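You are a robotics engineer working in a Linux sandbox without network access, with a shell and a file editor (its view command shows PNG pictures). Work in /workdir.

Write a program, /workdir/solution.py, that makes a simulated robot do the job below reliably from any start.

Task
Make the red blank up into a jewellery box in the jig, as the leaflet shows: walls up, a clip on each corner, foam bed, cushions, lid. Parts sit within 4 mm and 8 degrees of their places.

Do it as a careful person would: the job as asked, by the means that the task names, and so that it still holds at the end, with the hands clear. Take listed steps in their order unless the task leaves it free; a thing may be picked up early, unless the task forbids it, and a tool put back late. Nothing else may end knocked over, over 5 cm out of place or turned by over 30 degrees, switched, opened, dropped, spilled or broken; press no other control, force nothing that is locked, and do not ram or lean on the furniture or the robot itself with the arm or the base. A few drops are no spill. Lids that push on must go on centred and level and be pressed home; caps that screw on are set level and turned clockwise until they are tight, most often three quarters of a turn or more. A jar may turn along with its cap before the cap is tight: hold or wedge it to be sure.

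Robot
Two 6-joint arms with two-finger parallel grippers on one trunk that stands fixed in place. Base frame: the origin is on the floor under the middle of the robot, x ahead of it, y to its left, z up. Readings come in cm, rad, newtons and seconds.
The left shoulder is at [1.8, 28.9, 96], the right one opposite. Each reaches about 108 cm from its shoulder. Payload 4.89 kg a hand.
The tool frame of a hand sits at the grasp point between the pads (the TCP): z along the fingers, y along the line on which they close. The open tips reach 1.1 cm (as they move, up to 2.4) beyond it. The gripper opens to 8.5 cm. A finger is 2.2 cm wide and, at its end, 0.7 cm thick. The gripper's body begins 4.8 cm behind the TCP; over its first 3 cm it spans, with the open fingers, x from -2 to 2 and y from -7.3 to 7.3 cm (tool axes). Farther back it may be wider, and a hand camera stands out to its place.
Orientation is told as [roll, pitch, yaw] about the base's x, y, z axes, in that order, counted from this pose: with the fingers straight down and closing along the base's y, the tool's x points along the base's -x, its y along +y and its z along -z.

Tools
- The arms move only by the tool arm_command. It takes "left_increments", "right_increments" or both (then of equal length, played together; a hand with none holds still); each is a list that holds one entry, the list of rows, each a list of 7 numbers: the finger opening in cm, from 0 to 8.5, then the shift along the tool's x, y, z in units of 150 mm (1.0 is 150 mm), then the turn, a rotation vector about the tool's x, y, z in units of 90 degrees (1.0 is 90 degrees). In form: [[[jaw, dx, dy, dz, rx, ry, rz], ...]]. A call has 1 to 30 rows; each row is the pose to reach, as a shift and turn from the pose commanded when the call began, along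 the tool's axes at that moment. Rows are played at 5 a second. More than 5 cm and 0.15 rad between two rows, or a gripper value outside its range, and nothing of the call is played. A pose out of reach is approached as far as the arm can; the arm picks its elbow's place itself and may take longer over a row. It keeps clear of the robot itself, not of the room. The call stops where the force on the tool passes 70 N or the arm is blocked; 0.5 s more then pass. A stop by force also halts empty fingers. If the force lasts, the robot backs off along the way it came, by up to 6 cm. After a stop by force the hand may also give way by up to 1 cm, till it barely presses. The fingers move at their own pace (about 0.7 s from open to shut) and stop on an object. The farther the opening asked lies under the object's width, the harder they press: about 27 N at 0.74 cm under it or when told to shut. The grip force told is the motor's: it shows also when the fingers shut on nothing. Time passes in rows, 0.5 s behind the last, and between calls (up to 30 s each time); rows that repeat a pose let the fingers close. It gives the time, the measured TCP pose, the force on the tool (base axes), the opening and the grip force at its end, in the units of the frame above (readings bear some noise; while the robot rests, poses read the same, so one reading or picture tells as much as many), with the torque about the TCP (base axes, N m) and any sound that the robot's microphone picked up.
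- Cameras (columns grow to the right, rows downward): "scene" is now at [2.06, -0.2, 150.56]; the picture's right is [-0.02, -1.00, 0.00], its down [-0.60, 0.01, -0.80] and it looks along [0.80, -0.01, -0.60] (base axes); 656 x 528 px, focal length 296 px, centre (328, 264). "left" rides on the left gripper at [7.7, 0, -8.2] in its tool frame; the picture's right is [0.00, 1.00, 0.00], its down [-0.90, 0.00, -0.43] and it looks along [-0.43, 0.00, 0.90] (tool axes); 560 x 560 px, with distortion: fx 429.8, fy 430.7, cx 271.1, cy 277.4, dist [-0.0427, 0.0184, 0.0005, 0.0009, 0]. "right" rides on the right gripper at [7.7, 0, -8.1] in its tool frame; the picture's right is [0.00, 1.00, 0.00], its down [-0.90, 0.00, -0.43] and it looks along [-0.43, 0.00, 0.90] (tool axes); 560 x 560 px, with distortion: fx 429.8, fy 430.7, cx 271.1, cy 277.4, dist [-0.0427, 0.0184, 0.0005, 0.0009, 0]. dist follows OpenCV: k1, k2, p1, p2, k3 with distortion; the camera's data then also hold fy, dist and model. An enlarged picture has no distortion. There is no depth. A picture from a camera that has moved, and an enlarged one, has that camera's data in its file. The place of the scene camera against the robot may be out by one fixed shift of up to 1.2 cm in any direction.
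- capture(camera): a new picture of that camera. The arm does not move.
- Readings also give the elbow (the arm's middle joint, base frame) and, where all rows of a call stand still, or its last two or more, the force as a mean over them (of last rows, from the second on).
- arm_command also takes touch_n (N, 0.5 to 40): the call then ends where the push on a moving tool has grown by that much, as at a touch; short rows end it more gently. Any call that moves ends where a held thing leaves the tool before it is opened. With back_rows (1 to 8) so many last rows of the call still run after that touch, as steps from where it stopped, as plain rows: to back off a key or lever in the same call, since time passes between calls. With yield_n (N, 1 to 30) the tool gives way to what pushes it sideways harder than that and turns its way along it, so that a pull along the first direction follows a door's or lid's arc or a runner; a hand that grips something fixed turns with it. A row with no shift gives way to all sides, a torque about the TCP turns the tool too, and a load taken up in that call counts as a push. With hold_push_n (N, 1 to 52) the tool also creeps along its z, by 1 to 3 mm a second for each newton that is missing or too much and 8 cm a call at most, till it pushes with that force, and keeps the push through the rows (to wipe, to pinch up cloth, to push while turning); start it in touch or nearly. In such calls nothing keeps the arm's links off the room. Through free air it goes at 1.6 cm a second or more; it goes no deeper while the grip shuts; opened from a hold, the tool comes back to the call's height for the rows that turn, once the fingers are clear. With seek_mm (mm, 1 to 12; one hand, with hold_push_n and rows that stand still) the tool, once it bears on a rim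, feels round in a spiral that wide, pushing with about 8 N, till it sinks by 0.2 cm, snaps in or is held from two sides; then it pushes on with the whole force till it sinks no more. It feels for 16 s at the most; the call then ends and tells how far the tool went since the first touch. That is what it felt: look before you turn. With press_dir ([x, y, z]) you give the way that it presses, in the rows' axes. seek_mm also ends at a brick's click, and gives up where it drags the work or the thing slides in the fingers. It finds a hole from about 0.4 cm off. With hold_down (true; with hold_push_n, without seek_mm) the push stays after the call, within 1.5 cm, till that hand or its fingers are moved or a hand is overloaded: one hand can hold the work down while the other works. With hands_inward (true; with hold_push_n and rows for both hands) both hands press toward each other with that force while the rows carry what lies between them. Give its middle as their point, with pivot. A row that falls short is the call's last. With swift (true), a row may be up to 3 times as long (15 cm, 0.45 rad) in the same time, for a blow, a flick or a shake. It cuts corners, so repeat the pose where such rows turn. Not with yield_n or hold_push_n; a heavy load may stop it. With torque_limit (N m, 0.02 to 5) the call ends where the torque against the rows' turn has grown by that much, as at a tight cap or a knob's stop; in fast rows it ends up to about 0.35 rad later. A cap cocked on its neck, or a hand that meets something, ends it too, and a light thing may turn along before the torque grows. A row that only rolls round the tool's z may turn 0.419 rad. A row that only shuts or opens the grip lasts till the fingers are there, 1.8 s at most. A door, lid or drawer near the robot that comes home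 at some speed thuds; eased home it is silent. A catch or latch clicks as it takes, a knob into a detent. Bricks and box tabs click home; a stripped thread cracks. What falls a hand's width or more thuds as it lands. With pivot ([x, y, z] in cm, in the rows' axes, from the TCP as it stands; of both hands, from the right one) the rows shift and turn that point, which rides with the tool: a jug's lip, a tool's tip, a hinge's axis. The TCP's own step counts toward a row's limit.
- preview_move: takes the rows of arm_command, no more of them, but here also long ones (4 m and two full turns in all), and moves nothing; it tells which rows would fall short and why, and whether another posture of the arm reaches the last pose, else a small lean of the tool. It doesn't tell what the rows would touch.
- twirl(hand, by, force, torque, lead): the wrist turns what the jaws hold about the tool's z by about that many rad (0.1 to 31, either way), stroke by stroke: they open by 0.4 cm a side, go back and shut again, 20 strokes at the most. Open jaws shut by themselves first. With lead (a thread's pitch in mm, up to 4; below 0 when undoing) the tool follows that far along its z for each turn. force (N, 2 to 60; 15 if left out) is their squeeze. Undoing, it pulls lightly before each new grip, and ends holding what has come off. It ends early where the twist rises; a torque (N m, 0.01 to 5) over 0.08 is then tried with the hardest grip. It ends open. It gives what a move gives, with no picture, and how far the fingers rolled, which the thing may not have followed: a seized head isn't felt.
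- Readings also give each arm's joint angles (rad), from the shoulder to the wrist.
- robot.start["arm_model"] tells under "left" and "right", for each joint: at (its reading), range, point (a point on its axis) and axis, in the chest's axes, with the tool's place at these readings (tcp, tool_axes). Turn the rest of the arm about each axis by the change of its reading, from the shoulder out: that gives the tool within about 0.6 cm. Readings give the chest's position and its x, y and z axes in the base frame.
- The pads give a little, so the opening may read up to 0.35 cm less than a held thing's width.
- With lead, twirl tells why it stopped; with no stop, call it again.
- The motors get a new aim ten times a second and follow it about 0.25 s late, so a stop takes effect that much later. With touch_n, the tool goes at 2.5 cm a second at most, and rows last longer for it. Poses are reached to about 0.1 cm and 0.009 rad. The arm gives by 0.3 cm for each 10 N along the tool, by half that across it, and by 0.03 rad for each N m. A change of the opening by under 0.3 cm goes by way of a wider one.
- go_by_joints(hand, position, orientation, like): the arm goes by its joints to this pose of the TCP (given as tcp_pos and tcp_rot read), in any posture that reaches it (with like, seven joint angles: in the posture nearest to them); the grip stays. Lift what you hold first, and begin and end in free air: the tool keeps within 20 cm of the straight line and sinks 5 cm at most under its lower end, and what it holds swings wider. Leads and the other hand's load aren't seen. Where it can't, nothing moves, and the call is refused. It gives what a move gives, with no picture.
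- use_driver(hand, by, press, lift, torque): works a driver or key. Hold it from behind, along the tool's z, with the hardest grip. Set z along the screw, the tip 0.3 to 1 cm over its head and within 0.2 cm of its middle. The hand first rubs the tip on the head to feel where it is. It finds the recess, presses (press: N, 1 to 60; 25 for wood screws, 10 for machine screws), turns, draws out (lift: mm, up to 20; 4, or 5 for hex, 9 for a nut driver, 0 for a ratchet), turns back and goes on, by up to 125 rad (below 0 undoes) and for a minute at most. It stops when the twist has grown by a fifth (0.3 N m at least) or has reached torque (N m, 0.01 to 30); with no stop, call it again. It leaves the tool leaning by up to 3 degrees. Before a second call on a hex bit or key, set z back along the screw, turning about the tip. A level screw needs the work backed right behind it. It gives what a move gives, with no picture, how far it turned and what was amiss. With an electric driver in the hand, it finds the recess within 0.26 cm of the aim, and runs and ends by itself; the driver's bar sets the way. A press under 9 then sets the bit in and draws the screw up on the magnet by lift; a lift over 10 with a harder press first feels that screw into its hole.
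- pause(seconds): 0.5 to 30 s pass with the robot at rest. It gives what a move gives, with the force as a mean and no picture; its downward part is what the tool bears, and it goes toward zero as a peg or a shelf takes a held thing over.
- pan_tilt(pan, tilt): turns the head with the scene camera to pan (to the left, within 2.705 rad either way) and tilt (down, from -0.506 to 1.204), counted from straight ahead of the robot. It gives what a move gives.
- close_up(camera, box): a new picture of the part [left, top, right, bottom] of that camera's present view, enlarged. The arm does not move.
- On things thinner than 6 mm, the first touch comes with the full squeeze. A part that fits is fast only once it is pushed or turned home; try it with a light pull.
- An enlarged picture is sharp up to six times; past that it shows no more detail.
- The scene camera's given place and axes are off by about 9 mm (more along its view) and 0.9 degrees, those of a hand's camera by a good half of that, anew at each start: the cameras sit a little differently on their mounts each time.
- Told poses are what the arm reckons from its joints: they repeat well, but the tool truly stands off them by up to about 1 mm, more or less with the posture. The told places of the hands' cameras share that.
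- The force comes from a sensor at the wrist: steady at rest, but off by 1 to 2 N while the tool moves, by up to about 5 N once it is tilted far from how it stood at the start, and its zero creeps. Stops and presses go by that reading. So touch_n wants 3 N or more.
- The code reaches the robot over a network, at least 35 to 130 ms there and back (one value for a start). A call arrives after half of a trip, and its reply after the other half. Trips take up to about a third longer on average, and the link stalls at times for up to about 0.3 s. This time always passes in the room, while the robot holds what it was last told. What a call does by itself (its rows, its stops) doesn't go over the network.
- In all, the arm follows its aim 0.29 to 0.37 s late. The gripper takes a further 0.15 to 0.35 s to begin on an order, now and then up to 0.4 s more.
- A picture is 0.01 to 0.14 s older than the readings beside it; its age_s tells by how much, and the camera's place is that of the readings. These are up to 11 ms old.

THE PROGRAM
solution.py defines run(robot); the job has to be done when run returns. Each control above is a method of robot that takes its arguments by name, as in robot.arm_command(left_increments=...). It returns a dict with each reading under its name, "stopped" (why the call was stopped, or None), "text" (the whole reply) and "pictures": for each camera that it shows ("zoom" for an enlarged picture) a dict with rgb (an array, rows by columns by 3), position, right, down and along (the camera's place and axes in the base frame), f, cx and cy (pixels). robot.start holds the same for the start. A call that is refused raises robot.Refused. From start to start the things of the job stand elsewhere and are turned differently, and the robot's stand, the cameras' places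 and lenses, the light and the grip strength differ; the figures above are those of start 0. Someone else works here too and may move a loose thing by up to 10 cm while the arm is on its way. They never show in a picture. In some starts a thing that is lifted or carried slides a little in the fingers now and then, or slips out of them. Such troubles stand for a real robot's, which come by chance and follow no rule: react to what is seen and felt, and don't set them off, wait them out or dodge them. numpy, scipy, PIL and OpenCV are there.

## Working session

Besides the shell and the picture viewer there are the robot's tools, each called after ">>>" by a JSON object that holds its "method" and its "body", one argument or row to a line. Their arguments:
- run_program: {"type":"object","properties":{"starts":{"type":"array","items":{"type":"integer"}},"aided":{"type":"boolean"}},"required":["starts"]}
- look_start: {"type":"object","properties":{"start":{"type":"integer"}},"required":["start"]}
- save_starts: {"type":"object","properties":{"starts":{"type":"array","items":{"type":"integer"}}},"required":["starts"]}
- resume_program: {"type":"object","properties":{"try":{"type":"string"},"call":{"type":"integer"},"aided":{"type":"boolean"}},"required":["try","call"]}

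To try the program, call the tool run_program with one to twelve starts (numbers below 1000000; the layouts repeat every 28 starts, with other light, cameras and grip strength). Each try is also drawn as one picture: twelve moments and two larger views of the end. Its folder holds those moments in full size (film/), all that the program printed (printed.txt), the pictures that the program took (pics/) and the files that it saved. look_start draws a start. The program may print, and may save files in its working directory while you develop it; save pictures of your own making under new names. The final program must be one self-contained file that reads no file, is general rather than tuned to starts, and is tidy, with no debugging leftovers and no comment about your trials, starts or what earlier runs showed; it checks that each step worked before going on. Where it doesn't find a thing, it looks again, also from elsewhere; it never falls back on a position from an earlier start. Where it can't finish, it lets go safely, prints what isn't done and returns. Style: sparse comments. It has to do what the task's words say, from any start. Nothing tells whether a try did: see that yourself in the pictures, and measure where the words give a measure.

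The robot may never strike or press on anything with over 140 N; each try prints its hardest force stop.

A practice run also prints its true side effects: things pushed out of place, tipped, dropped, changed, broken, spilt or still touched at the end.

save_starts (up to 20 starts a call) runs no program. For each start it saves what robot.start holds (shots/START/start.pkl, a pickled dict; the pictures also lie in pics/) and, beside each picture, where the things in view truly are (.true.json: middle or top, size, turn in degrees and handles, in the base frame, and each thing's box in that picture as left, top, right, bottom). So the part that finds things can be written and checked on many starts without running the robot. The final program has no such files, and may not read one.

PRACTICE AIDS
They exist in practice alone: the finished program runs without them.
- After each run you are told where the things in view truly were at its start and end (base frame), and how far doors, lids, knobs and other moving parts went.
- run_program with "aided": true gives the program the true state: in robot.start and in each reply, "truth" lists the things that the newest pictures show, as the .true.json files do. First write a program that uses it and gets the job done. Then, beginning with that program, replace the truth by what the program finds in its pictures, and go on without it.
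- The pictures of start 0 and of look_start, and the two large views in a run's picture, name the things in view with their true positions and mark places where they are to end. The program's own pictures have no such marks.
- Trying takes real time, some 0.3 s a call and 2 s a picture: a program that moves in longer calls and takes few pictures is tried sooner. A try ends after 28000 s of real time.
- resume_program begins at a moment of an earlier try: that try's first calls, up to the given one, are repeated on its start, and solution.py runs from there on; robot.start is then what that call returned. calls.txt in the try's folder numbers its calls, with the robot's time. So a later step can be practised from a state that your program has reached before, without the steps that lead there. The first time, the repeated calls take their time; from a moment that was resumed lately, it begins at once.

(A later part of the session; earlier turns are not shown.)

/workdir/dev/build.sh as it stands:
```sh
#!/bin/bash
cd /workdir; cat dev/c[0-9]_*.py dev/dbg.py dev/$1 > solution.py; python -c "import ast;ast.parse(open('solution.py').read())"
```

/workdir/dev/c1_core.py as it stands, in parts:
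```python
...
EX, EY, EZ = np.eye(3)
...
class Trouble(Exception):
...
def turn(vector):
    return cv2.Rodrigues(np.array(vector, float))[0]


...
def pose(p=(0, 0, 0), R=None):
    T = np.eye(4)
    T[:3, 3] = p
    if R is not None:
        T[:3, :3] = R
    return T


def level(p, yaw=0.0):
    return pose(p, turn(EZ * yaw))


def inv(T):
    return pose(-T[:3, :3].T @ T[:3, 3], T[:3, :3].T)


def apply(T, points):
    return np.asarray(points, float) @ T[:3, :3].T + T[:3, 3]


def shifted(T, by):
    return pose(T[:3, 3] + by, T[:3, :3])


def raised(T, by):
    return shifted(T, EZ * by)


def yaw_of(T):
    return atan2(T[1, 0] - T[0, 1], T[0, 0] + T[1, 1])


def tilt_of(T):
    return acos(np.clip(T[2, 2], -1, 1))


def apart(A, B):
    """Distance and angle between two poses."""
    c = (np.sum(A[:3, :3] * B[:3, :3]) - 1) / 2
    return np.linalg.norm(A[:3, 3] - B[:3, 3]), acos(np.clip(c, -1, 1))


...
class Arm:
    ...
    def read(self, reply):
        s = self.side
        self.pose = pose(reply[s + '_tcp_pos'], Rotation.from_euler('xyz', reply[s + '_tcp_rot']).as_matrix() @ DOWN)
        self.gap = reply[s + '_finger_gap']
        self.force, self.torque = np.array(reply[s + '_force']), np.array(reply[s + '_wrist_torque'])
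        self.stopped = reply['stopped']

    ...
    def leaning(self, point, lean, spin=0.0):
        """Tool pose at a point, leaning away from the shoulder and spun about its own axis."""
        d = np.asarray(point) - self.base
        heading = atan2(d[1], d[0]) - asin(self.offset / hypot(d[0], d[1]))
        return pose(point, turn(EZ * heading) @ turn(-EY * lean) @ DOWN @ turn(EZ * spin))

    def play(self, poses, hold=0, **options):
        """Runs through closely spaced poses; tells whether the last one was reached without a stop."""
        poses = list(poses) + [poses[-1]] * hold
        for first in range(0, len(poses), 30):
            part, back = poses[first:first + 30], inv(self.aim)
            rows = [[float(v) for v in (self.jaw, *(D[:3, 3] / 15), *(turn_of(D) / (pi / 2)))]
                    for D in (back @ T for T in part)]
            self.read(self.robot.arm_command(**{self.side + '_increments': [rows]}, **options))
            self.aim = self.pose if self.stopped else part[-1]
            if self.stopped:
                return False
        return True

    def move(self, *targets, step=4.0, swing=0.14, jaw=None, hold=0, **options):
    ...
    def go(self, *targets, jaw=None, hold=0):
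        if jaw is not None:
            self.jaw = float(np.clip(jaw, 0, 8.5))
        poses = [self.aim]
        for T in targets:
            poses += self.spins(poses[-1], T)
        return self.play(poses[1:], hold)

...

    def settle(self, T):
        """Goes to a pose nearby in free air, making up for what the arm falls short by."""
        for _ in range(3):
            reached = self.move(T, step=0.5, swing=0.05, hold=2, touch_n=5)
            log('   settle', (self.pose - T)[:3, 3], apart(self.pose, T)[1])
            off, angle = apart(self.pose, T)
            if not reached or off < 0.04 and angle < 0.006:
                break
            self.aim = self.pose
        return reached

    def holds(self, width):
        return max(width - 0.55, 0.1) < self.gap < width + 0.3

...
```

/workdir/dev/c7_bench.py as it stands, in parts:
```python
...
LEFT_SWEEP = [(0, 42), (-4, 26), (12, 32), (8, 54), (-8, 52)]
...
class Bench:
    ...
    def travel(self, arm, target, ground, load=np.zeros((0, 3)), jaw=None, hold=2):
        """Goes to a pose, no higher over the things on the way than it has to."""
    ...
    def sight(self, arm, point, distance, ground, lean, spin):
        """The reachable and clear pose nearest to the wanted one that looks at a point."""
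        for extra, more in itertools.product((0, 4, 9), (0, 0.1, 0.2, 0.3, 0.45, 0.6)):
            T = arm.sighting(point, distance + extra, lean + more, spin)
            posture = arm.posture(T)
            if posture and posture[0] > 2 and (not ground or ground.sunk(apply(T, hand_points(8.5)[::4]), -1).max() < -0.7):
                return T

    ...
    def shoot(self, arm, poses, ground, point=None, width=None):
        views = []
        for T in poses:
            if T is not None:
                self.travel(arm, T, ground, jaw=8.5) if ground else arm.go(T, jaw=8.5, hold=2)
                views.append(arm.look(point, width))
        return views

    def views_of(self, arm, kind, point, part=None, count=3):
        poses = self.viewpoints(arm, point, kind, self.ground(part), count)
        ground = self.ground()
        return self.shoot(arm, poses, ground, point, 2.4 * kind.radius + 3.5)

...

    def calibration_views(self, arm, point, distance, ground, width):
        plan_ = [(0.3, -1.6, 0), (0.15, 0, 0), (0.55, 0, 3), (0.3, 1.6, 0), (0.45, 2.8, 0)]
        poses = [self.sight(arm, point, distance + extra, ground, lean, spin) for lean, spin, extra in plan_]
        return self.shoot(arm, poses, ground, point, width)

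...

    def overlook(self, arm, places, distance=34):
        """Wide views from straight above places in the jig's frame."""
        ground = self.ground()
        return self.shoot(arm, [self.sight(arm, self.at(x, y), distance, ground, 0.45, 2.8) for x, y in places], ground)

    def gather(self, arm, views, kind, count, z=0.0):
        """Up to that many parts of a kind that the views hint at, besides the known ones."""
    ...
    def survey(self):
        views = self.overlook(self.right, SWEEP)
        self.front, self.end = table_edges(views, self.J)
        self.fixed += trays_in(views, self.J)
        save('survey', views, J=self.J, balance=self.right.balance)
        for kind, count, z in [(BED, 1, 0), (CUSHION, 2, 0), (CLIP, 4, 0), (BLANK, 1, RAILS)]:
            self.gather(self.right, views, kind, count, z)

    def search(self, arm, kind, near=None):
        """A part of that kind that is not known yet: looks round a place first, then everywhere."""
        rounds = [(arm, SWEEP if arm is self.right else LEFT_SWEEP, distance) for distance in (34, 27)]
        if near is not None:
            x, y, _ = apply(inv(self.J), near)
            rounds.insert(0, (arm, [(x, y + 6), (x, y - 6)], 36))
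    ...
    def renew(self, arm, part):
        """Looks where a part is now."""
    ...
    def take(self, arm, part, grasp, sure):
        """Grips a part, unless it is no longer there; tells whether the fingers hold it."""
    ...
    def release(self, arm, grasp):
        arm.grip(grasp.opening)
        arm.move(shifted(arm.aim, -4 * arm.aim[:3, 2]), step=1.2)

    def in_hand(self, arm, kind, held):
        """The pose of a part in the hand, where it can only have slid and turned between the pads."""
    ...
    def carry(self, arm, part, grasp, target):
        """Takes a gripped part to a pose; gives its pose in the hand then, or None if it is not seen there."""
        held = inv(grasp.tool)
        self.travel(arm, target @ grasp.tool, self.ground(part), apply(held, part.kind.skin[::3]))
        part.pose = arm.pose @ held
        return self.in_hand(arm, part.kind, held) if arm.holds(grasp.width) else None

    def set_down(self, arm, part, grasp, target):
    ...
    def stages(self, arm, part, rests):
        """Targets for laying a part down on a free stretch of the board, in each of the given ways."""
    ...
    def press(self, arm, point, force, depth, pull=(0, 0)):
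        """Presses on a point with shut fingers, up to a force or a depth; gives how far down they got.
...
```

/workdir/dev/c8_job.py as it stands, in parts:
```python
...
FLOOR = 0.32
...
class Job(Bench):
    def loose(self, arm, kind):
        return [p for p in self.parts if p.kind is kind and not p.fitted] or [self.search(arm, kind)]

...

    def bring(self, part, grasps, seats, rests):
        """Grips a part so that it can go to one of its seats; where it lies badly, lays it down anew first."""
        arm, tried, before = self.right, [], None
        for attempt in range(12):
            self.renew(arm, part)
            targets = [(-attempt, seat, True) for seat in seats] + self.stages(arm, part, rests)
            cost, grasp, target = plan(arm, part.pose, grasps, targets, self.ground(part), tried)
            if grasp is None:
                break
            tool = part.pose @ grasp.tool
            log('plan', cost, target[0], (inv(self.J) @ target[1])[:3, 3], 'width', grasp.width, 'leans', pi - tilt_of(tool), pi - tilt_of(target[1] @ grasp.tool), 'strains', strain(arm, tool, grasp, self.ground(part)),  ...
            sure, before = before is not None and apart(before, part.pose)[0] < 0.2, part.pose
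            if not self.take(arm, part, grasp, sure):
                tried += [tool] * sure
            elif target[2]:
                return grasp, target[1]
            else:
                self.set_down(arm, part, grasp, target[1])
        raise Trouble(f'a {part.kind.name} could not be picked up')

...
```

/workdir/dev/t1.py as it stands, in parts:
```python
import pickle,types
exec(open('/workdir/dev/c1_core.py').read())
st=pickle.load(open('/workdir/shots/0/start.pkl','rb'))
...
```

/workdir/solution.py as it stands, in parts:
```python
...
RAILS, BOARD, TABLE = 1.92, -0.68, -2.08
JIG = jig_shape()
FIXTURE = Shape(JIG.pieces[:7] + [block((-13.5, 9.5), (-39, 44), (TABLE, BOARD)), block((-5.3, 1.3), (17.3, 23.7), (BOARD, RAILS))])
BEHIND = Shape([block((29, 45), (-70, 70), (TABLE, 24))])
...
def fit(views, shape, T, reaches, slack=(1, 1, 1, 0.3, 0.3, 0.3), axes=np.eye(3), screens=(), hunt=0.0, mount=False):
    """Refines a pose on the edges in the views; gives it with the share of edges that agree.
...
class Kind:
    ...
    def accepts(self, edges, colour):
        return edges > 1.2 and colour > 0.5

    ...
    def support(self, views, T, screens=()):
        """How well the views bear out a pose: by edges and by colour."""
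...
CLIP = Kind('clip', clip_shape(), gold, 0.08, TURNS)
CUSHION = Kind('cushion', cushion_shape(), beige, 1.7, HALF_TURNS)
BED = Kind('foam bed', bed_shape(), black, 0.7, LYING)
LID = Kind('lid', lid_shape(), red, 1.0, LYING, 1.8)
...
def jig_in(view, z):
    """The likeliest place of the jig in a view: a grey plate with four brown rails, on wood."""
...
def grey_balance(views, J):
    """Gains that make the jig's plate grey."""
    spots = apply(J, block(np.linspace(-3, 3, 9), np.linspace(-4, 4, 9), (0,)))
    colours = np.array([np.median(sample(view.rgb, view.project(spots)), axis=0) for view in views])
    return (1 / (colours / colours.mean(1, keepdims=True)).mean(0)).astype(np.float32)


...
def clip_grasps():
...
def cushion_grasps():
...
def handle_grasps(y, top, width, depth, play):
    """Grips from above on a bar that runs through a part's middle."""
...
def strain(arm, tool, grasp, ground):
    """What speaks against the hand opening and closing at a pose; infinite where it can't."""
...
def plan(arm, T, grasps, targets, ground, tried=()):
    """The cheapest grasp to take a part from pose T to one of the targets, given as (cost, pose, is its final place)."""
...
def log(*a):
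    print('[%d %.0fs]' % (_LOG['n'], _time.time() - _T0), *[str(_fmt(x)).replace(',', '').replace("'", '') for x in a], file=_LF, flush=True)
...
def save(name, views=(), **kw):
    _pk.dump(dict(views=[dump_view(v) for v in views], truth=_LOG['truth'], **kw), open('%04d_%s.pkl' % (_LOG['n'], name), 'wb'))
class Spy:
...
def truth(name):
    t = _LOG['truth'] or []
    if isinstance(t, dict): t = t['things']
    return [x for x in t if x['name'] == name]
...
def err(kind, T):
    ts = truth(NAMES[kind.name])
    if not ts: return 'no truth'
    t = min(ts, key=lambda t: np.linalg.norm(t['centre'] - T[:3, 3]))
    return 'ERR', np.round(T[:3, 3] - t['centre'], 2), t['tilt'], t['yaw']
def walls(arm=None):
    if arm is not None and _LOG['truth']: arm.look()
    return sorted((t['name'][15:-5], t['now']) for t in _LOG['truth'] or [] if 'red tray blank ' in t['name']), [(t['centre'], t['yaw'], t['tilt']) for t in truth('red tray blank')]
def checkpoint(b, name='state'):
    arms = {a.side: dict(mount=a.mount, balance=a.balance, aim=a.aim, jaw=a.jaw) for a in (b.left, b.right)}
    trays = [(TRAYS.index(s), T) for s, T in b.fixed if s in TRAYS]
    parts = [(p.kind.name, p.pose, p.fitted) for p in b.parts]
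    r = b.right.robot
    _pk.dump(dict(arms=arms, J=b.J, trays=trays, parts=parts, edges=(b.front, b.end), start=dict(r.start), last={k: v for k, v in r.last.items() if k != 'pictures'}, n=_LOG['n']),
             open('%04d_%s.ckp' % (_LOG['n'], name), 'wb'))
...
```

```bash
cd /workdir/dev; python - <<'EOF'
import re
s=open('c1_core.py').read()
a=s.index("    def settle(self, T):"); b=s.index("    def holds(self, width):")
s=s[:a]+'''    def descend(self, T, height):
        """Comes down on a pose through free air and notes what the arm falls short by, for the next move."""
        self.move(raised(T, height), step=1.0, swing=0.08)
        if self.move(T, step=0.4, hold=2, touch_n=6):
            log('   descend', (self.pose - T)[:3, 3], apart(self.pose, T)[1])
            self.aim = self.pose

'''+s[b:]
s=s.replace('''            self.aim = self.pose if self.stopped else part[-1]
''','''            astray = apart(self.pose, part[-1])[0] > 1.5 and np.linalg.norm(self.force) < 12 and not self.stopped
            if astray: log('ASTRAY', (self.pose - part[-1])[:3, 3], hold)
            self.aim = self.pose if self.stopped else part[-1]
''')
open('c1_core.py','w').write(s)

s=open('c7_bench.py').read()
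a=s.index("    def calibration_views("); b=s.index("    def overlook(")
s=s[:a]+'''    def calibrate(self, arm, J, slack):
        """Fits the jig and the camera's mount to views from all round, and notes the camera's colour cast."""
        ways = [(0.3, -1.6, 27), (0.15, 0, 27), (0.55, 0, 30), (0.3, 1.6, 27), (0.45, 2.8, 27)]
        poses = [self.sight(arm, J[:3, 3], distance, None, lean, spin) for lean, spin, distance in ways]
        views = self.shoot(arm, poses, None, J[:3, 3], 24)
        for hunt in (2.5, 1.0):
            J, agree = fit(views, JIG, J, [0.4, 0.3, 0.3, 0.2, 0.15, 0.1, 0.1], (*[slack] * 3, 0.001, 0.001, slack / 15), hunt=hunt, mount=True)
        log('jig', arm.side, agree, J[:3, 3], yaw_of(J))
        if agree > 0.6:
            arm.balance = grey_balance(views, J)
            return level(J[:3, 3], yaw_of(J))
        arm.mount = arm.told_mount

    def park(self, arm):
        target = arm.leaning((50, 1.15 * arm.base[1], 105), 0.2)
        self.travel(arm, target, self.ground(), jaw=8.5) if self.fixed else arm.go(target)

    def find_jig(self):
        arm = self.right
        self.park(self.left)
        for x, y in [(80, -10), (80, -32), (78, 10), (62, -12), (92, -15)]:
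            views = self.shoot(arm, [self.sight(arm, np.array([x, y, 75.0]), 50, None, 0.45, -2.8)], None)
            match, J = jig_in(views[0], 75.0) if views else (0, None)
            self.J = self.calibrate(arm, J, 3.0) if match > 0.55 else None
            if self.J is not None:
                self.fixed = [(FIXTURE, self.J), (BEHIND, self.J)]
                return
        raise Trouble('the jig was not found')

'''+s[b:]
s=s.replace('''            self.gather(self.right, views, kind, count, z)

''','''            self.gather(self.right, views, kind, count, z)
        self.park(self.right)
        self.calibrate(self.left, self.J, 0.15)
        self.gather(self.left, self.overlook(self.left, LEFT_SWEEP[:1], 40), LID, 1, 0.7)
        self.park(self.left)

''')
open('c7_bench.py','w').write(s)

s=open('c8_job.py').read()
a=s.index("    def bring(self")
s=s[:a]+'''    def bring(self, arm, part, grasps, seats, rests):
        """Grips a part so that it can go to one of its seats; where it lies badly, lays it down anew first."""
        tried, before = [], None
        for attempt in range(12):
            self.renew(arm, part)
            targets = [(-attempt, seat, True) for seat in seats] + self.stages(arm, part, rests)
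            cost, grasp, target = plan(arm, part.pose, grasps, targets, self.ground(part), tried)
            if grasp is None:
                break
            tool = part.pose @ grasp.tool
            log('plan', cost, target[0], (inv(self.J) @ target[1])[:3, 3], 'width', grasp.width, 'leans', pi - tilt_of(tool), pi - tilt_of(target[1] @ grasp.tool), 'strains', strain(arm, tool, grasp, self.ground(part)), strain(arm, target[1] @ grasp.tool, grasp, self.ground(part)))
            sure, before = before is not None and apart(before, part.pose)[0] < 0.2, part.pose
            if not self.take(arm, part, grasp, sure):
                tried += [tool] * sure
            elif target[2]:
                return grasp, target[1]
            else:
                self.set_down(arm, part, grasp, target[1])
        raise Trouble(f'a {part.kind.name} could not be picked up')

    def put_aside(self, arm, part, grasp):
        """Lays a part back on the bench after it would not go in."""
        targets = [self.stand(arm, s) for s in (0, pi)] if part.kind is LID else self.stages(arm, part, [(0, np.eye(3))])
        ground = self.ground(part)
        self.set_down(arm, part, grasp, min(targets, key=lambda t: strain(arm, t[1] @ grasp.tool, grasp, ground))[1])

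    def seated(self, part, seat):
        """Looks whether a part sits in its seat."""
        part.pose = seat
        views, screens = self.views_of(self.right, part.kind, seat[:3, 3], part), self.screens(seat[:3, 3], part)
        T = fit(views, part.shape, seat, [0.4, 0.25, 0.15, 0.1], (0.3, 0.3, 0.3, 0.1, 0.1, 0.1), screens=screens)[0]
        support, (off, angle) = part.kind.support(views, T, screens), apart(T, seat)
        log('seated', part.kind.name, support, (T - seat)[:3, 3], angle, err(part.kind, seat), walls())
        save('seated', views, kind=part.kind.name, seat=seat, J=self.J, balance=self.right.balance, screens=[(k.name, p.pose) for p in self.parts if p is not part for k in [p.kind]])
        part.fitted = part.kind.accepts(*support) and off < 0.28 and angle < 0.1
        if part.fitted:
            part.pose = T
        return part.fitted

    def assemble(self, kind, grasps, seats, rests, insert):
        """Fills all the seats with parts of a kind; seats in one place count as one."""
        arm = self.right
        for _ in range(len(seats) + 5):
            part = min(self.loose(arm, kind), key=lambda p: tilt_of(p.pose))
            grasp, seat = self.bring(arm, part, grasps, seats, rests)
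            if insert(part, grasp, seat):
                self.release(arm, grasp)
                if self.seated(part, seat):
                    seats = [other for other in seats if apart(other, seat)[0] > 1]
            elif arm.holds(grasp.width):
                self.put_aside(arm, part, grasp)
            if not seats:
                return
        raise Trouble(f'a {kind.name} does not sit in its place')

    def push_clip(self, part, grasp, seat):
        """Catches both walls from outside, draws them upright and pushes the clip down over them."""
        arm, outward = self.right, seat[:3, :3] @ (-1, -1, 0)

        def at(out, up):
            return shifted(seat, out * outward + up * EZ)

        held = self.carry(arm, part, grasp, at(0.35, 2.6))
        if held is None:
            return False
        arm.descend(at(0.35, 1.9) @ inv(held), 0.7)
        caught = arm.move(at(0.35, 1.0) @ inv(held), step=0.25, hold=1, touch_n=4)
        if caught:
            arm.move(at(0, 1.0) @ inv(held), step=0.12, hold=1)
            arm.move(at(0, -0.15) @ inv(held), step=0.2, hold=2, touch_n=7)
        log('pushed', caught, apply(inv(seat), (arm.pose @ held)[:3, 3]), arm.force, walls(arm), err(CLIP, arm.pose @ held))
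        return caught

    def lower(self, part, grasp, seat, rim, over=False):
        """Lowers a part into its seat, or over it; where it lands on the rim, shifts it off and tries again."""
        arm, shift = self.right, np.zeros(3)
        held = self.carry(arm, part, grasp, raised(seat, rim + 1.3))
        for attempt in range(8):
            if held is None:
                break
            tool = shifted(seat, shift) @ inv(held)
            arm.descend(raised(tool, rim + 0.5), 0.8)
            force, torque = arm.force, arm.torque
            arm.move(raised(tool, rim + 0.3), hold=1)
            log('lower', shift, (arm.pose - tool)[:3, 3], err(part.kind, arm.pose @ held) if walls(arm) else '')
            arm.move(raised(tool, -0.15), step=0.25, hold=2, touch_n=4)
            log('   first', (arm.pose - tool)[:3, 3], arm.force - force, arm.torque - torque)
            arm.move(raised(arm.aim, -0.2), hold=3)
            short, push, twist = arm.pose[2, 3] - tool[2, 3], arm.force - force, arm.torque - torque
            log('   more', (arm.pose - tool)[:3, 3], push, twist, walls(arm), err(part.kind, arm.pose @ held))
            if short < 0.3:
                return True
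            contact = np.cross(EZ, twist) * 100 / max(push[2], 2)
            shift = shift + np.clip(contact / 3, -1, 1) * (0.12 if over else -0.1)
            arm.move(raised(arm.aim, rim + 1.3 - short), step=0.6, hold=1)
            held = self.in_hand(arm, part.kind, held) if arm.holds(grasp.width) else None
        return False

    def middle(self, height, yaw):
        """A level pose midway between the clips."""
        x, y, _ = np.mean([p.pose[:3, 3] for p in self.parts if p.kind is CLIP and p.fitted], axis=0)
        return level((x, y, self.J[2, 3] + height), yaw_of(self.J) + yaw)

    def fit_clips(self):
        seats = [self.J @ level((4.18 * x, 5.68 * y, FLOOR + 2.33), atan2(y, x) + 0.75 * pi) for x, y in [(1, 1), (1, -1), (-1, 1), (-1, -1)]]
        rests = [(7, np.eye(3)), (12, turn(EX * pi / 2)), (12, turn(-EY * pi / 2)), (17, turn(EX * pi))]
        self.assemble(CLIP, clip_grasps(), seats, rests, self.push_clip)
        self.press(self.right, self.at(0, 0, FLOOR + 0.6), 20, 1)
        log('pressed', walls(self.right), [(t['centre'], t['yaw'], t['tilt']) for t in truth('corner clip')])

    def fit_bed(self):
        seats = [self.middle(FLOOR + 0.8, s * pi / 2) for s in (1, -1)]
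        self.assemble(BED, handle_grasps(EX, 0.8, 1.8, 1.2, 0.8), seats, [(7, np.eye(3))], lambda *a: self.lower(*a, 3.15))

    def fit_cushions(self):
        bed = next(p.pose for p in self.parts if p.kind is BED and p.fitted)
        bed = level((*bed[:2, 3], self.J[2, 3] + FLOOR), yaw_of(bed))
        seats = [bed @ level((2.75 * s, 0, 1.35), yaw) for s in (1, -1) for yaw in (0, pi)]
        rests = [(7, np.eye(3)), (12, turn(EY * pi / 2)), (12, turn(-EY * pi / 2))]
        self.assemble(CUSHION, cushion_grasps(), seats, rests, lambda *a: self.lower(*a, 1.6))

    def stand(self, arm, yaw):
        """The lid's place on the blank's stand, where both hands reach it."""
        spot = self.at(-2, 20, RAILS + 0.2)
        x, y, _ = spot - self.right.base
        return 0, level(spot, atan2(y, x) + yaw), True

    def fit_lid(self):
        left, grasps = self.left, handle_grasps(EY, 2.0, 2.0, 1.6, 0.8)
        self.park(self.right)
        part = self.loose(left, LID)[0]
        grasp, spot = self.bring(left, part, grasps, [self.stand(left, yaw)[1] for yaw in (0, pi)], [])
        self.set_down(left, part, grasp, spot)
        self.park(left)
        checkpoint(self, 'lid')
        seats = [self.middle(FLOOR + 3.35, s * pi / 2) for s in (1, -1)]
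        self.assemble(LID, grasps, seats, [], lambda *a: self.lower(*a, 1.35, True))
'''
open('c8_job.py','w').write(s)
EOF
cat > e_6.py <<'EOF'
def run(robot):
    robot = Spy(robot)
    b = Job(robot)
    for step in (b.find_jig, b.survey, b.raise_walls, b.fit_clips, b.fit_bed, b.fit_cushions, b.fit_lid):
        step()
        log('DONE', step.__name__)
        checkpoint(b, step.__name__)
    b.park(b.right)
EOF
./build.sh e_6.py; python -m pyflakes ../solution.py 2>/dev/null | head
```

```text
(no output)
```

>>> {"method": "run_program", "body": {
  "starts": [13,6,23],
  "aided": true
}}

```text
start 13: the program ran to its end; ended at 1188 s after 566 calls; force stops 0; side effects: none; picture: runs/019_start13/film.png
truly, at the start (base frame, cm): red tray blank middle [79.2, 19.0, 77.1], turned -90.0 degrees; corner clip middle [73.6, -20.8, 75.2], turned 171.0 degrees; corner clip middle [86.7, -31.8, 75.2], turned -139.0 degrees; corner clip middle [95.6, -15.7, 74.0], turned 1.0 degrees; corner clip middle [69.3, 8.4, 75.2], turned 87.0 degrees; foam bed middle [79.2, -32.5, 75.2], turned -90.0 degrees; ring cushion middle [69.7, -0.5, 75.7], turned -148.0 degrees; ring cushion middle [84.9, -18.8, 75.7], turned -141.0 degrees; ribboned lid middle [83.6, 42.3, 76.0], turned 141.0 degrees; red tray blank left wall middle [79.2, 27.0, 77.1], turned to -0.0 degrees (shut 90.0, open 0.0); red tray blank near wall middle [72.7, 19.0, 77.1], turned to -0.0 degrees (shut 90.0, open 0.0); red tray blank far wall middle [85.7, 19.0, 77.1], turned to -0.0 degrees (shut 90.0, open 0.0); red tray blank right wall middle [79.2, 11.0, 77.1], turned to -0.0 degrees (shut 90.0, open 0.0); front left blank near short wall middle [93.5, 30.6, 73.1], turned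 to 0.0 degrees (shut 0.0, open 90.0); front left blank left long wall middle [99.7, 37.0, 73.1], turned to 0.0 degrees (shut 0.0, open 90.0); front right blank near short wall middle [93.5, 14.4, 73.1], turned to 0.0 degrees (shut 0.0, open 90.0)
truly, at the end (base frame, cm): red tray blank middle [81.3, -1.5, 75.3], turned -90.0 degrees; ribboned lid middle [81.2, -1.6, 79.0], turned -90.0 degrees; kitchen scale middle [30.0, -62.6, 72.9], turned 180.0 degrees; kitchen scale tare button middle [24.5, -54.0, 73.9], slid to -0.0 (shut 0.0, open 0.2)
truly, parts that move: red tray blank left wall turns from 90 (shut) to 0 (open) degrees: -0 at the start, -0 to 90.3 on the way, 88.9 at the end; red tray blank near wall turns from 90 (shut) to 0 (open) degrees: -0 at the start, -0 to 89.6 on the way, 85.7 at the end; red tray blank far wall turns from 90 (shut) to 0 (open) degrees: -0 at the start, -0 to 89.1 on the way, 88.3 at the end; red tray blank right wall turns from 90 (shut) to 0 (open) degrees: -0 at the start, -0 to 89.2 on the way, 85.9 at the end; front left blank near short wall turns from 0 (shut) to 90 (open) degrees: 0 at the start, 0 to 0 on the way, 0 at the end; front left blank left long wall turns from 0 (shut) to 90 (open) degrees: 0 at the start, 0 to 0 on the way, 0 at the end; front right blank near short wall turns from 0 (shut) to 90 (open) degrees: 0 at the start, 0 to 0 on the way, 0 at the end; front right blank right long wall turns from 0 (shut) to 90 (open) degrees: 0 at the start, 0 to 0 on the way, 0 at the end

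start 6: the program ran to its end; ended at 969 s after 452 calls; force stops 0; side effects: none; picture: runs/019_start6/film.png
truly, at the start (base frame, cm): red tray blank middle [79.2, 9.0, 77.1], turned -90.0 degrees; corner clip middle [71.4, -13.4, 75.2], turned 136.0 degrees; corner clip middle [68.0, -27.1, 74.4], turned 71.0 degrees; corner clip middle [81.4, -45.9, 75.2], turned 137.0 degrees; corner clip middle [70.0, -44.9, 75.2], turned 150.0 degrees; foam bed middle [83.0, -33.3, 75.2], turned 94.0 degrees; ring cushion middle [92.9, -20.1, 76.0], turned 128.0 degrees; ring cushion middle [94.7, -29.6, 75.6], turned 133.0 degrees; ribboned lid middle [85.4, 26.8, 76.1], turned 171.0 degrees; red tray blank near wall middle [72.7, 9.0, 77.1], turned to -0.0 degrees (shut 90.0, open 0.0); red tray blank left wall middle [79.2, 17.0, 77.1], turned to -0.0 degrees (shut 90.0, open 0.0); forming jig middle [81.2, -11.5, 75.7], turned -90.0 degrees; small packing box middle [100.5, -46.0, 76.5], turned -90.0 degrees; red tray blank far wall middle [85.7, 9.0, 77.1], turned to -0.0 degrees (shut 90.0, open 0.0); red tray blank right wall middle [79.2, 1.0, 77.1], turned to -0.0 degrees (shut 90.0, open 0.0); plywood board middle [79.2, -9.0, 75.0], turned -90.0 degrees
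truly, at the end (base frame, cm): red tray blank middle [81.3, -11.5, 75.3], turned -90.0 degrees; ribboned lid middle [81.2, -11.5, 79.0], turned 90.0 degrees; kitchen scale tare button middle [24.5, -64.0, 73.9], slid to -0.0 (shut 0.0, open 0.2); kitchen scale middle [30.0, -72.6, 72.9], turned 180.0 degrees
truly, parts that move: red tray blank near wall turns from 90 (shut) to 0 (open) degrees: -0 at the start, -0 to 89.7 on the way, 85.8 at the end; red tray blank left wall turns from 90 (shut) to 0 (open) degrees: -0 at the start, -0 to 88.5 on the way, 87.9 at the end; red tray blank far wall turns from 90 (shut) to 0 (open) degrees: -0 at the start, -0 to 88.5 on the way, 88.2 at the end; red tray blank right wall turns from 90 (shut) to 0 (open) degrees: -0 at the start, -0 to 87 on the way, 86.9 at the end; front right blank near short wall turns from 0 (shut) to 90 (open) degrees: 0 at the start, 0 to 0 on the way, 0 at the end; front right blank right long wall turns from 0 (shut) to 90 (open) degrees: 0 at the start, 0 to 0 on the way, 0 at the end; front left blank near short wall turns from 0 (shut) to 90 (open) degrees: 0 at the start, 0 to 0 on the way, 0 at the end; front left blank left long wall turns from 0 (shut) to 90 (open) degrees: 0 at the start, 0 to 0 on the way, 0 at the end

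start 23: the program ran to its end; ended at 1010 s after 492 calls; force stops 1, the hardest at 70 N; side effects: none; picture: runs/019_start23/film.png
truly, at the start (base frame, cm): red tray blank middle [84.2, 19.0, 77.1], turned -90.0 degrees; corner clip middle [84.2, -16.9, 75.2], turned 97.0 degrees; corner clip middle [88.0, -23.6, 75.2], turned -98.0 degrees; foam bed middle [84.2, -32.5, 75.2], turned -90.0 degrees; ring cushion middle [74.2, -9.0, 75.7], turned 178.0 degrees; ring cushion middle [98.6, -6.3, 76.1], turned -28.0 degrees; ribboned lid middle [83.6, 44.6, 75.9], turned 105.0 degrees; red tray blank near wall middle [77.7, 19.0, 77.1], turned to -0.0 degrees (shut 90.0, open 0.0); red tray blank left wall middle [84.2, 27.0, 77.1], turned to -0.0 degrees (shut 90.0, open 0.0); red tray blank right wall middle [84.2, 11.0, 77.1], turned to -0.0 degrees (shut 90.0, open 0.0)
truly, at the end (base frame, cm): red tray blank middle [86.3, -1.5, 75.3], turned -90.0 degrees; ring cushion middle [86.1, -4.2, 76.7], turned -90.0 degrees; ring cushion middle [86.0, 1.3, 76.7], turned -90.0 degrees; ribboned lid middle [86.2, -1.5, 79.0], turned 90.0 degrees; kitchen scale tare button middle [29.5, -54.0, 73.9], slid to -0.0 (shut 0.0, open 0.2); kitchen scale middle [35.0, -62.6, 72.9], turned 180.0 degrees
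truly, parts that move: red tray blank near wall turns from 90 (shut) to 0 (open) degrees: -0 at the start, -0 to 89.6 on the way, 85.3 at the end; red tray blank left wall turns from 90 (shut) to 0 (open) degrees: -0 at the start, -0 to 89.4 on the way, 87.2 at the end; red tray blank right wall turns from 90 (shut) to 0 (open) degrees: -0 at the start, -0 to 89.7 on the way, 87.6 at the end; red tray blank far wall turns from 90 (shut) to 0 (open) degrees: -0 at the start, -0 to 89.2 on the way, 88.6 at the end; front right blank near short wall turns from 0 (shut) to 90 (open) degrees: 0 at the start, 0 to 0 on the way, 0 at the end; front right blank right long wall turns from 0 (shut) to 90 (open) degrees: 0 at the start, 0 to 0 on the way, 0 at the end; front left blank near short wall turns from 0 (shut) to 90 (open) degrees: 0 at the start, 0 to 0 on the way, 0 at the end; front right blank left long wall turns from 0 (shut) to 90 (open) degrees: 0 at the start, 0 to 0 on the way, 0 at the end
```

```bash
cd /workdir; cut -c1-300 runs/019_start13/log.txt | sed -n '/DONE raise_walls/,$p' | grep -v -E "take |gripped|plan |inspect"
```

```text
[181 482s] DONE raise_walls
[195 523s] in hand clip [2.968 2.828 1.197 2.627 0.845 -0.205] [0.067 0.0 -0.047] [-0.0 -0.017 0.0] [ERR [0.06 0.01 0.29] 1 90.0]
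[197 528s]    descend [0.166 -0.002 -0.053] 0.002
[201 540s] pushed True [-0.068 -0.027 0.232] [-1.0 -0.2 5.4] [[[far 85.2] [left 89.6] [near 89.0] [right 84.8]] [[[81.2 -1.5 75.3] -90.0 0]]] [ERR [0.12 -0.03 0.29] 0 90.0]
[209 563s] seated clip [3.915 0.763] [-0.086 -0.045 0.068] 0.026 [ERR [0.15 -0.09 0.06] 0 90.0] [[[far 84.9] [left 89.6] [near 88.7] [right 84.8]] [[[81.2 -1.5 75.3] -90.0 0]]]
[222 600s] in hand clip [3.101 2.96 2.478 2.792 0.381 1.215] [-0.017 0.0 0.014] [0.0 0.013 0.0] [ERR [-0.0 -0.1 0.15] 0 -90.0]
[224 604s]    descend [-0.062 0.065 0.031] 0.004
[228 615s] pushed True [-0.071 -0.039 0.128] [2.0 0.0 3.8] [[[far 89.1] [left 88.3] [near 85.4] [right 86.6]] [[[81.3 -1.5 75.3] -90.0 0]]] [ERR [0.07 -0.08 0.19] 1 -90.0]
[236 634s] seated clip [3.173 0.789] [0.045 -0.113 0.069] 0.005 [ERR [-0.07 -0.01 0.06] 0 -90.0] [[[far 88.5] [left 88.2] [near 85.3] [right 86.5]] [[[81.3 -1.5 75.3] -90.0 0]]]
[249 668s] in hand clip [1.985 1.848 1.365 1.532 0.48 1.092] [-0.035 -0.0 0.033] [-0.0 0.019 0.0] [ERR [0.1 -0.06 0.11] 0 180.0]
[251 672s]    descend [-0.011 -0.079 0.017] 0.006
[255 683s] pushed True [0.002 -0.0 0.027] [-0.9 -0.1 3.6] [[[far 85.4] [left 86.0] [near 88.6] [right 88.9]] [[[81.2 -1.5 75.3] -90.0 0]]] [ERR [0.07 -0.05 0.09] 2 180.0]
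[263 706s] seated clip [2.593 0.858] [-0.05 -0.085 0.076] 0.034 [ERR [0.07 -0.05 0.06] 0 180.0] [[[far 85.4] [left 86.0] [near 88.4] [right 88.7]] [[[81.2 -1.5 75.3] -90.0 0]]]
[276 745s] in hand clip [2.558 2.383 1.922 2.088 1.508 1.18] [-0.061 0.0 0.0] [-0.0 -0.013 0.0] [ERR [0.03 -0.14 0.07] 176 -89.0]
[278 750s]    right [74.13 -18.72 77.57] [0.0 -0.246 -1.571] F [-0.2 -0.5 -0.6] gap 2.39 42.8 stopped in row 5 (right hand): the force on the tool changed by as much as was asked; the comma []
[293 798s] in hand clip [1.86 1.772 2.768 1.461 0.776 1.763] [0.136 0.001 -0.115] [0.0 0.248 -0.0] [ERR [-0.3 0.11 0.02] 90 -121.0]
[311 862s] in hand clip [2.359 2.218 1.925 2.016 0.09 -0.691] [0.146 0.004 -0.28] [0.0 -0.033 0.0] [ERR [-0.11 -0.29 0.2] 3 59.0]
[313 867s]    right [72.38 -19.98 76.78] [0.005 1.08 -2.089] F [2.1 3.8 2.5] gap 0.71 43.7 stopped in row 5 (right hand): the force on the tool changed by as much as was asked; the comma []
[328 912s] in hand clip [1.842 1.721 1.359 1.062 0.27 1.243] [-0.044 0.0 0.01] [-0.0 -0.004 0.0] [ERR [0.01 -0.12 0.06] 4 -1.0]
[330 916s]    descend [-0.05 -0.024 0.082] 0.005
[334 931s] pushed True [-0.042 -0.052 -0.029] [1.2 0.6 3.0] [[[far 87.7] [left 88.3] [near 86.2] [right 86.4]] [[[81.2 -1.5 75.3] -90.0 0]]] [ERR [0.05 -0.1 0.03] 1 0.0]
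[342 950s] seated clip [2.561 0.711] [0.043 0.063 0.061] 0.016 [ERR [0.01 -0.15 0.06] 0 0.0] [[[far 87.5] [left 88.2] [near 86.2] [right 86.4]] [[[81.2 -1.5 75.4] -90.0 0]]]
[349 971s] press [-0.0 0.0 0.92] [-3.7 -2.1 25.4] 0.763
[351 975s] pressed [[[far 88.4] [left 88.8] [near 85.6] [right 86.0]] [[[81.3 -1.5 75.3] -90.0 0]]] [[[76.9 -7.3 77.7] 180.0 0] [[85.6 -7.3 77.7] -89.0 0] [[85.5 4.2 77.7] 0.0 0] [[76.9 4.3 77.7] 89.0 0]]
[351 975s] DONE fit_clips
[364 1014s] in hand foam bed [2.99 2.889 1.721 1.63 0.285 2.005] [-0.017 0.001 -0.081] [-0.0 -0.001 0.001] [ERR [0.21 -0.11 0.1] 1 -90.0]
[366 1017s]    descend [0.018 -0.002 0.042] 0.002
[368 1019s] lower [0.0 0.0 0.0] [0.018 -0.002 3.392] [ERR [0.19 -0.05 0.02] 1 -90.0]
[369 1024s]    right [81.26 -1.67 78.25] [0.0 0.003 -0.007] F [-0.2 0.3 0.4] gap 1.79 33.1 stopped in row 16 (right hand): the force on the tool changed by as much as was asked; the comm []
[369 1024s]    first [-0.002 -0.022 0.062] [-0.4 0.4 0.9] [-0.07 -0.06 -0.01]
[371 1027s]    more [0.018 -0.022 0.032] [-0.6 -0.1 3.4] [-0.17 -0.1 -0.08] [[[far 88.4] [left 88.7] [near 85.6] [right 86.1]] [[[81.3 -1.5 75.3] -90.0 0]]] [ERR [0.2 -0.07 0.06] 1 -90.0]
[379 1049s] seated foam bed [4.625 0.753] [-0.05 -0.014 -0.027] 0.027 [ERR [0.18 -0.05 0.03] 0 -90.0] [[[far 88.3] [left 88.7] [near 85.6] [right 86.1]] [[[81.3 -1.5 75.3] -90.0 0]]]
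[379 1049s] DONE fit_bed
[393 1097s] in hand cushion [1.718 1.579 1.398 0.837 0.602 0.745] [0.061 0.002 -0.123] [0.0 0.017 0.0] [ERR [0.04 -0.08 0.14] 4 89.0]
[395 1101s]    descend [-0.026 0.014 0.025] 0.003
[397 1105s] lower [0.0 0.0 0.0] [-0.026 0.004 1.905] [ERR [0.06 -0.11 0.18] 4 90.0]
[398 1109s]    right [81.25 -4.41 79.63] [-0.001 -0.016 -0.011] F [0.4 0.1 0.4] gap 3.56 42.8 stopped in row 10 (right hand): the force on the tool changed by as much as was asked; the comm []
[398 1109s]    first [0.044 0.004 0.265] [0.1 0.2 0.6] [-0.02 -0.01 0.01]
[400 1115s]    more [0.054 0.004 0.245] [-0.4 -0.1 3.8] [-0.03 0.11 -0.01] [[[far 88.3] [left 88.7] [near 85.6] [right 86.1]] [[[81.3 -1.5 75.3] -90.0 0]]] [ERR [0.03 -0.11 0.22] 4 89.0]
[408 1139s] seated cushion [3.226 0.877] [0.037 0.046 0.091] 0.088 [ERR [-0.01 -0.21 0.08] 0 89.0] [[[far 88.3] [left 88.7] [near 85.6] [right 86.1]] [[[81.3 -1.5 75.3] -90.0 0]]]
[421 1181s]    right [76.06 0.32 84.61] [-0.042 -0.176 0.939] F [0.2 0.1 0.3] gap 2.83 0.0 stopped in row 15 (right hand): the held thing left the tool; the commanded pose is now the mea []
[444 1239s] in hand cushion [1.124 0.984 0.832 1.222 0.276 -0.523] [-0.131 0.002 0.23] [0.0 -0.168 0.0] [ERR [0.04 -0.09 -0.18] 91 -104.0]
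[446 1243s]    right [77.2 -30.54 78.24] [0.0 0.175 0.52] F [0.8 -1.1 0.2] gap 2.69 42.6 stopped in row 5 (right hand): the force on the tool changed by as much as was asked; the comma []
[462 1296s] in hand cushion [2.835 2.673 1.746 1.858 1.122 1.273] [-0.136 -0.0 0.193] [-0.0 -0.003 0.0] [ERR [0.19 -0.01 0.12] 0 1.0]
[479 1345s]    right [78.76 -16.44 84.05] [-0.002 -0.175 0.857] F [-0.5 -0.7 -0.8] gap 2.83 0.0 stopped in row 11 (right hand): the held thing left the tool; the commanded pose is now the mea []
[502 1412s] in hand cushion [2.493 2.349 1.824 1.506 1.087 -0.082] [-0.041 0.001 0.209] [0.0 -0.015 -0.0] [ERR [0.19 -0.02 -0.0] 1 -90.0]
[504 1416s]    descend [-0.108 -0.039 0.168] 0.01
[506 1418s] lower [0.0 0.0 0.0] [-0.048 0.051 1.868] [ERR [0.12 -0.05 0.05] 1 -91.0]
[507 1423s]    right [81.16 1.15 80.0] [0.002 -0.246 -0.014] F [0.0 0.9 0.2] gap 3.56 42.8 stopped in row 11 (right hand): the force on the tool changed by as much as was asked; the comm []
[507 1423s]    first [0.022 0.061 0.018] [-0.4 0.5 0.6] [-0.04 -0.06 -0.01]
[509 1430s]    more [0.032 0.061 0.008] [-0.2 -0.4 3.9] [0.03 0.1 0.03] [[[far 88.1] [left 88.6] [near 85.6] [right 86.1]] [[[81.3 -1.5 75.3] -90.0 0]]] [ERR [0.19 -0.04 -0.01] 0 -90.0]
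[517 1452s] seated cushion [3.103 0.912] [-0.063 0.065 0.013] 0.03 [ERR [0.16 -0.11 0.08] 0 -90.0] [[[far 88.1] [left 88.6] [near 85.6] [right 86.1]] [[[81.3 -1.5 75.3] -90.0 0]]]
[517 1452s] DONE fit_cushions
[532 1502s] in hand lid [3.336 3.197 0.706 1.451 -0.469 -0.017] [-0.122 0.0 -0.028] [0.001 0.005 -0.0] [ERR [0.01 -0.07 -0.21] 0 -141.0]
[534 1507s]    left [79.4 18.48 80.16] [-0.005 -0.003 -2.451] F [0.4 0.4 -1.1] gap 2.21 39.8 stopped in row 5 (left hand): the force on the tool changed by as much as was asked; the comman []
[550 1556s] in hand lid [3.495 3.356 0.602 1.518 -0.462 0.98] [0.1 0.001 -0.014] [-0.001 0.009 0.003] [ERR [0.01 -0.01 -0.17] 0 -90.0]
[552 1559s]    descend [0.049 0.063 0.048] 0.007
[554 1561s] lower [0.0 0.0 0.0] [-0.061 -0.037 1.648] [ERR [0.02 -0.08 -0.17] 1 -90.0]
[555 1567s]    right [81.25 -2.19 81.89] [0.0 -0.267 1.571] F [1.6 0.3 0.7] gap 2.21 39.7 stopped in row 10 (right hand): the force on the tool changed by as much as was asked; the comm []
[555 1567s]    first [-0.021 0.013 0.068] [0.4 0.0 0.1] [0.0 -0.03 0.0]
[557 1572s]    more [-0.011 0.023 0.048] [-0.4 0.3 3.3] [-0.1 0.03 0.01] [[[far 88.3] [left 88.9] [near 85.7] [right 85.9]] [[[81.3 -1.5 75.3] -90.0 0]]] [ERR [0.06 -0.04 -0.18] 0 -90.0]
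[565 1591s] seated lid [6.466 0.799] [-0.02 -0.022 -0.084] 0.004 [ERR [0.08 -0.05 -0.22] 0 -90.0] [[[far 88.3] [left 88.9] [near 85.7] [right 85.9]] [[[81.3 -1.5 75.3] -90.0 0]]]
[565 1591s] DONE fit_lid
```

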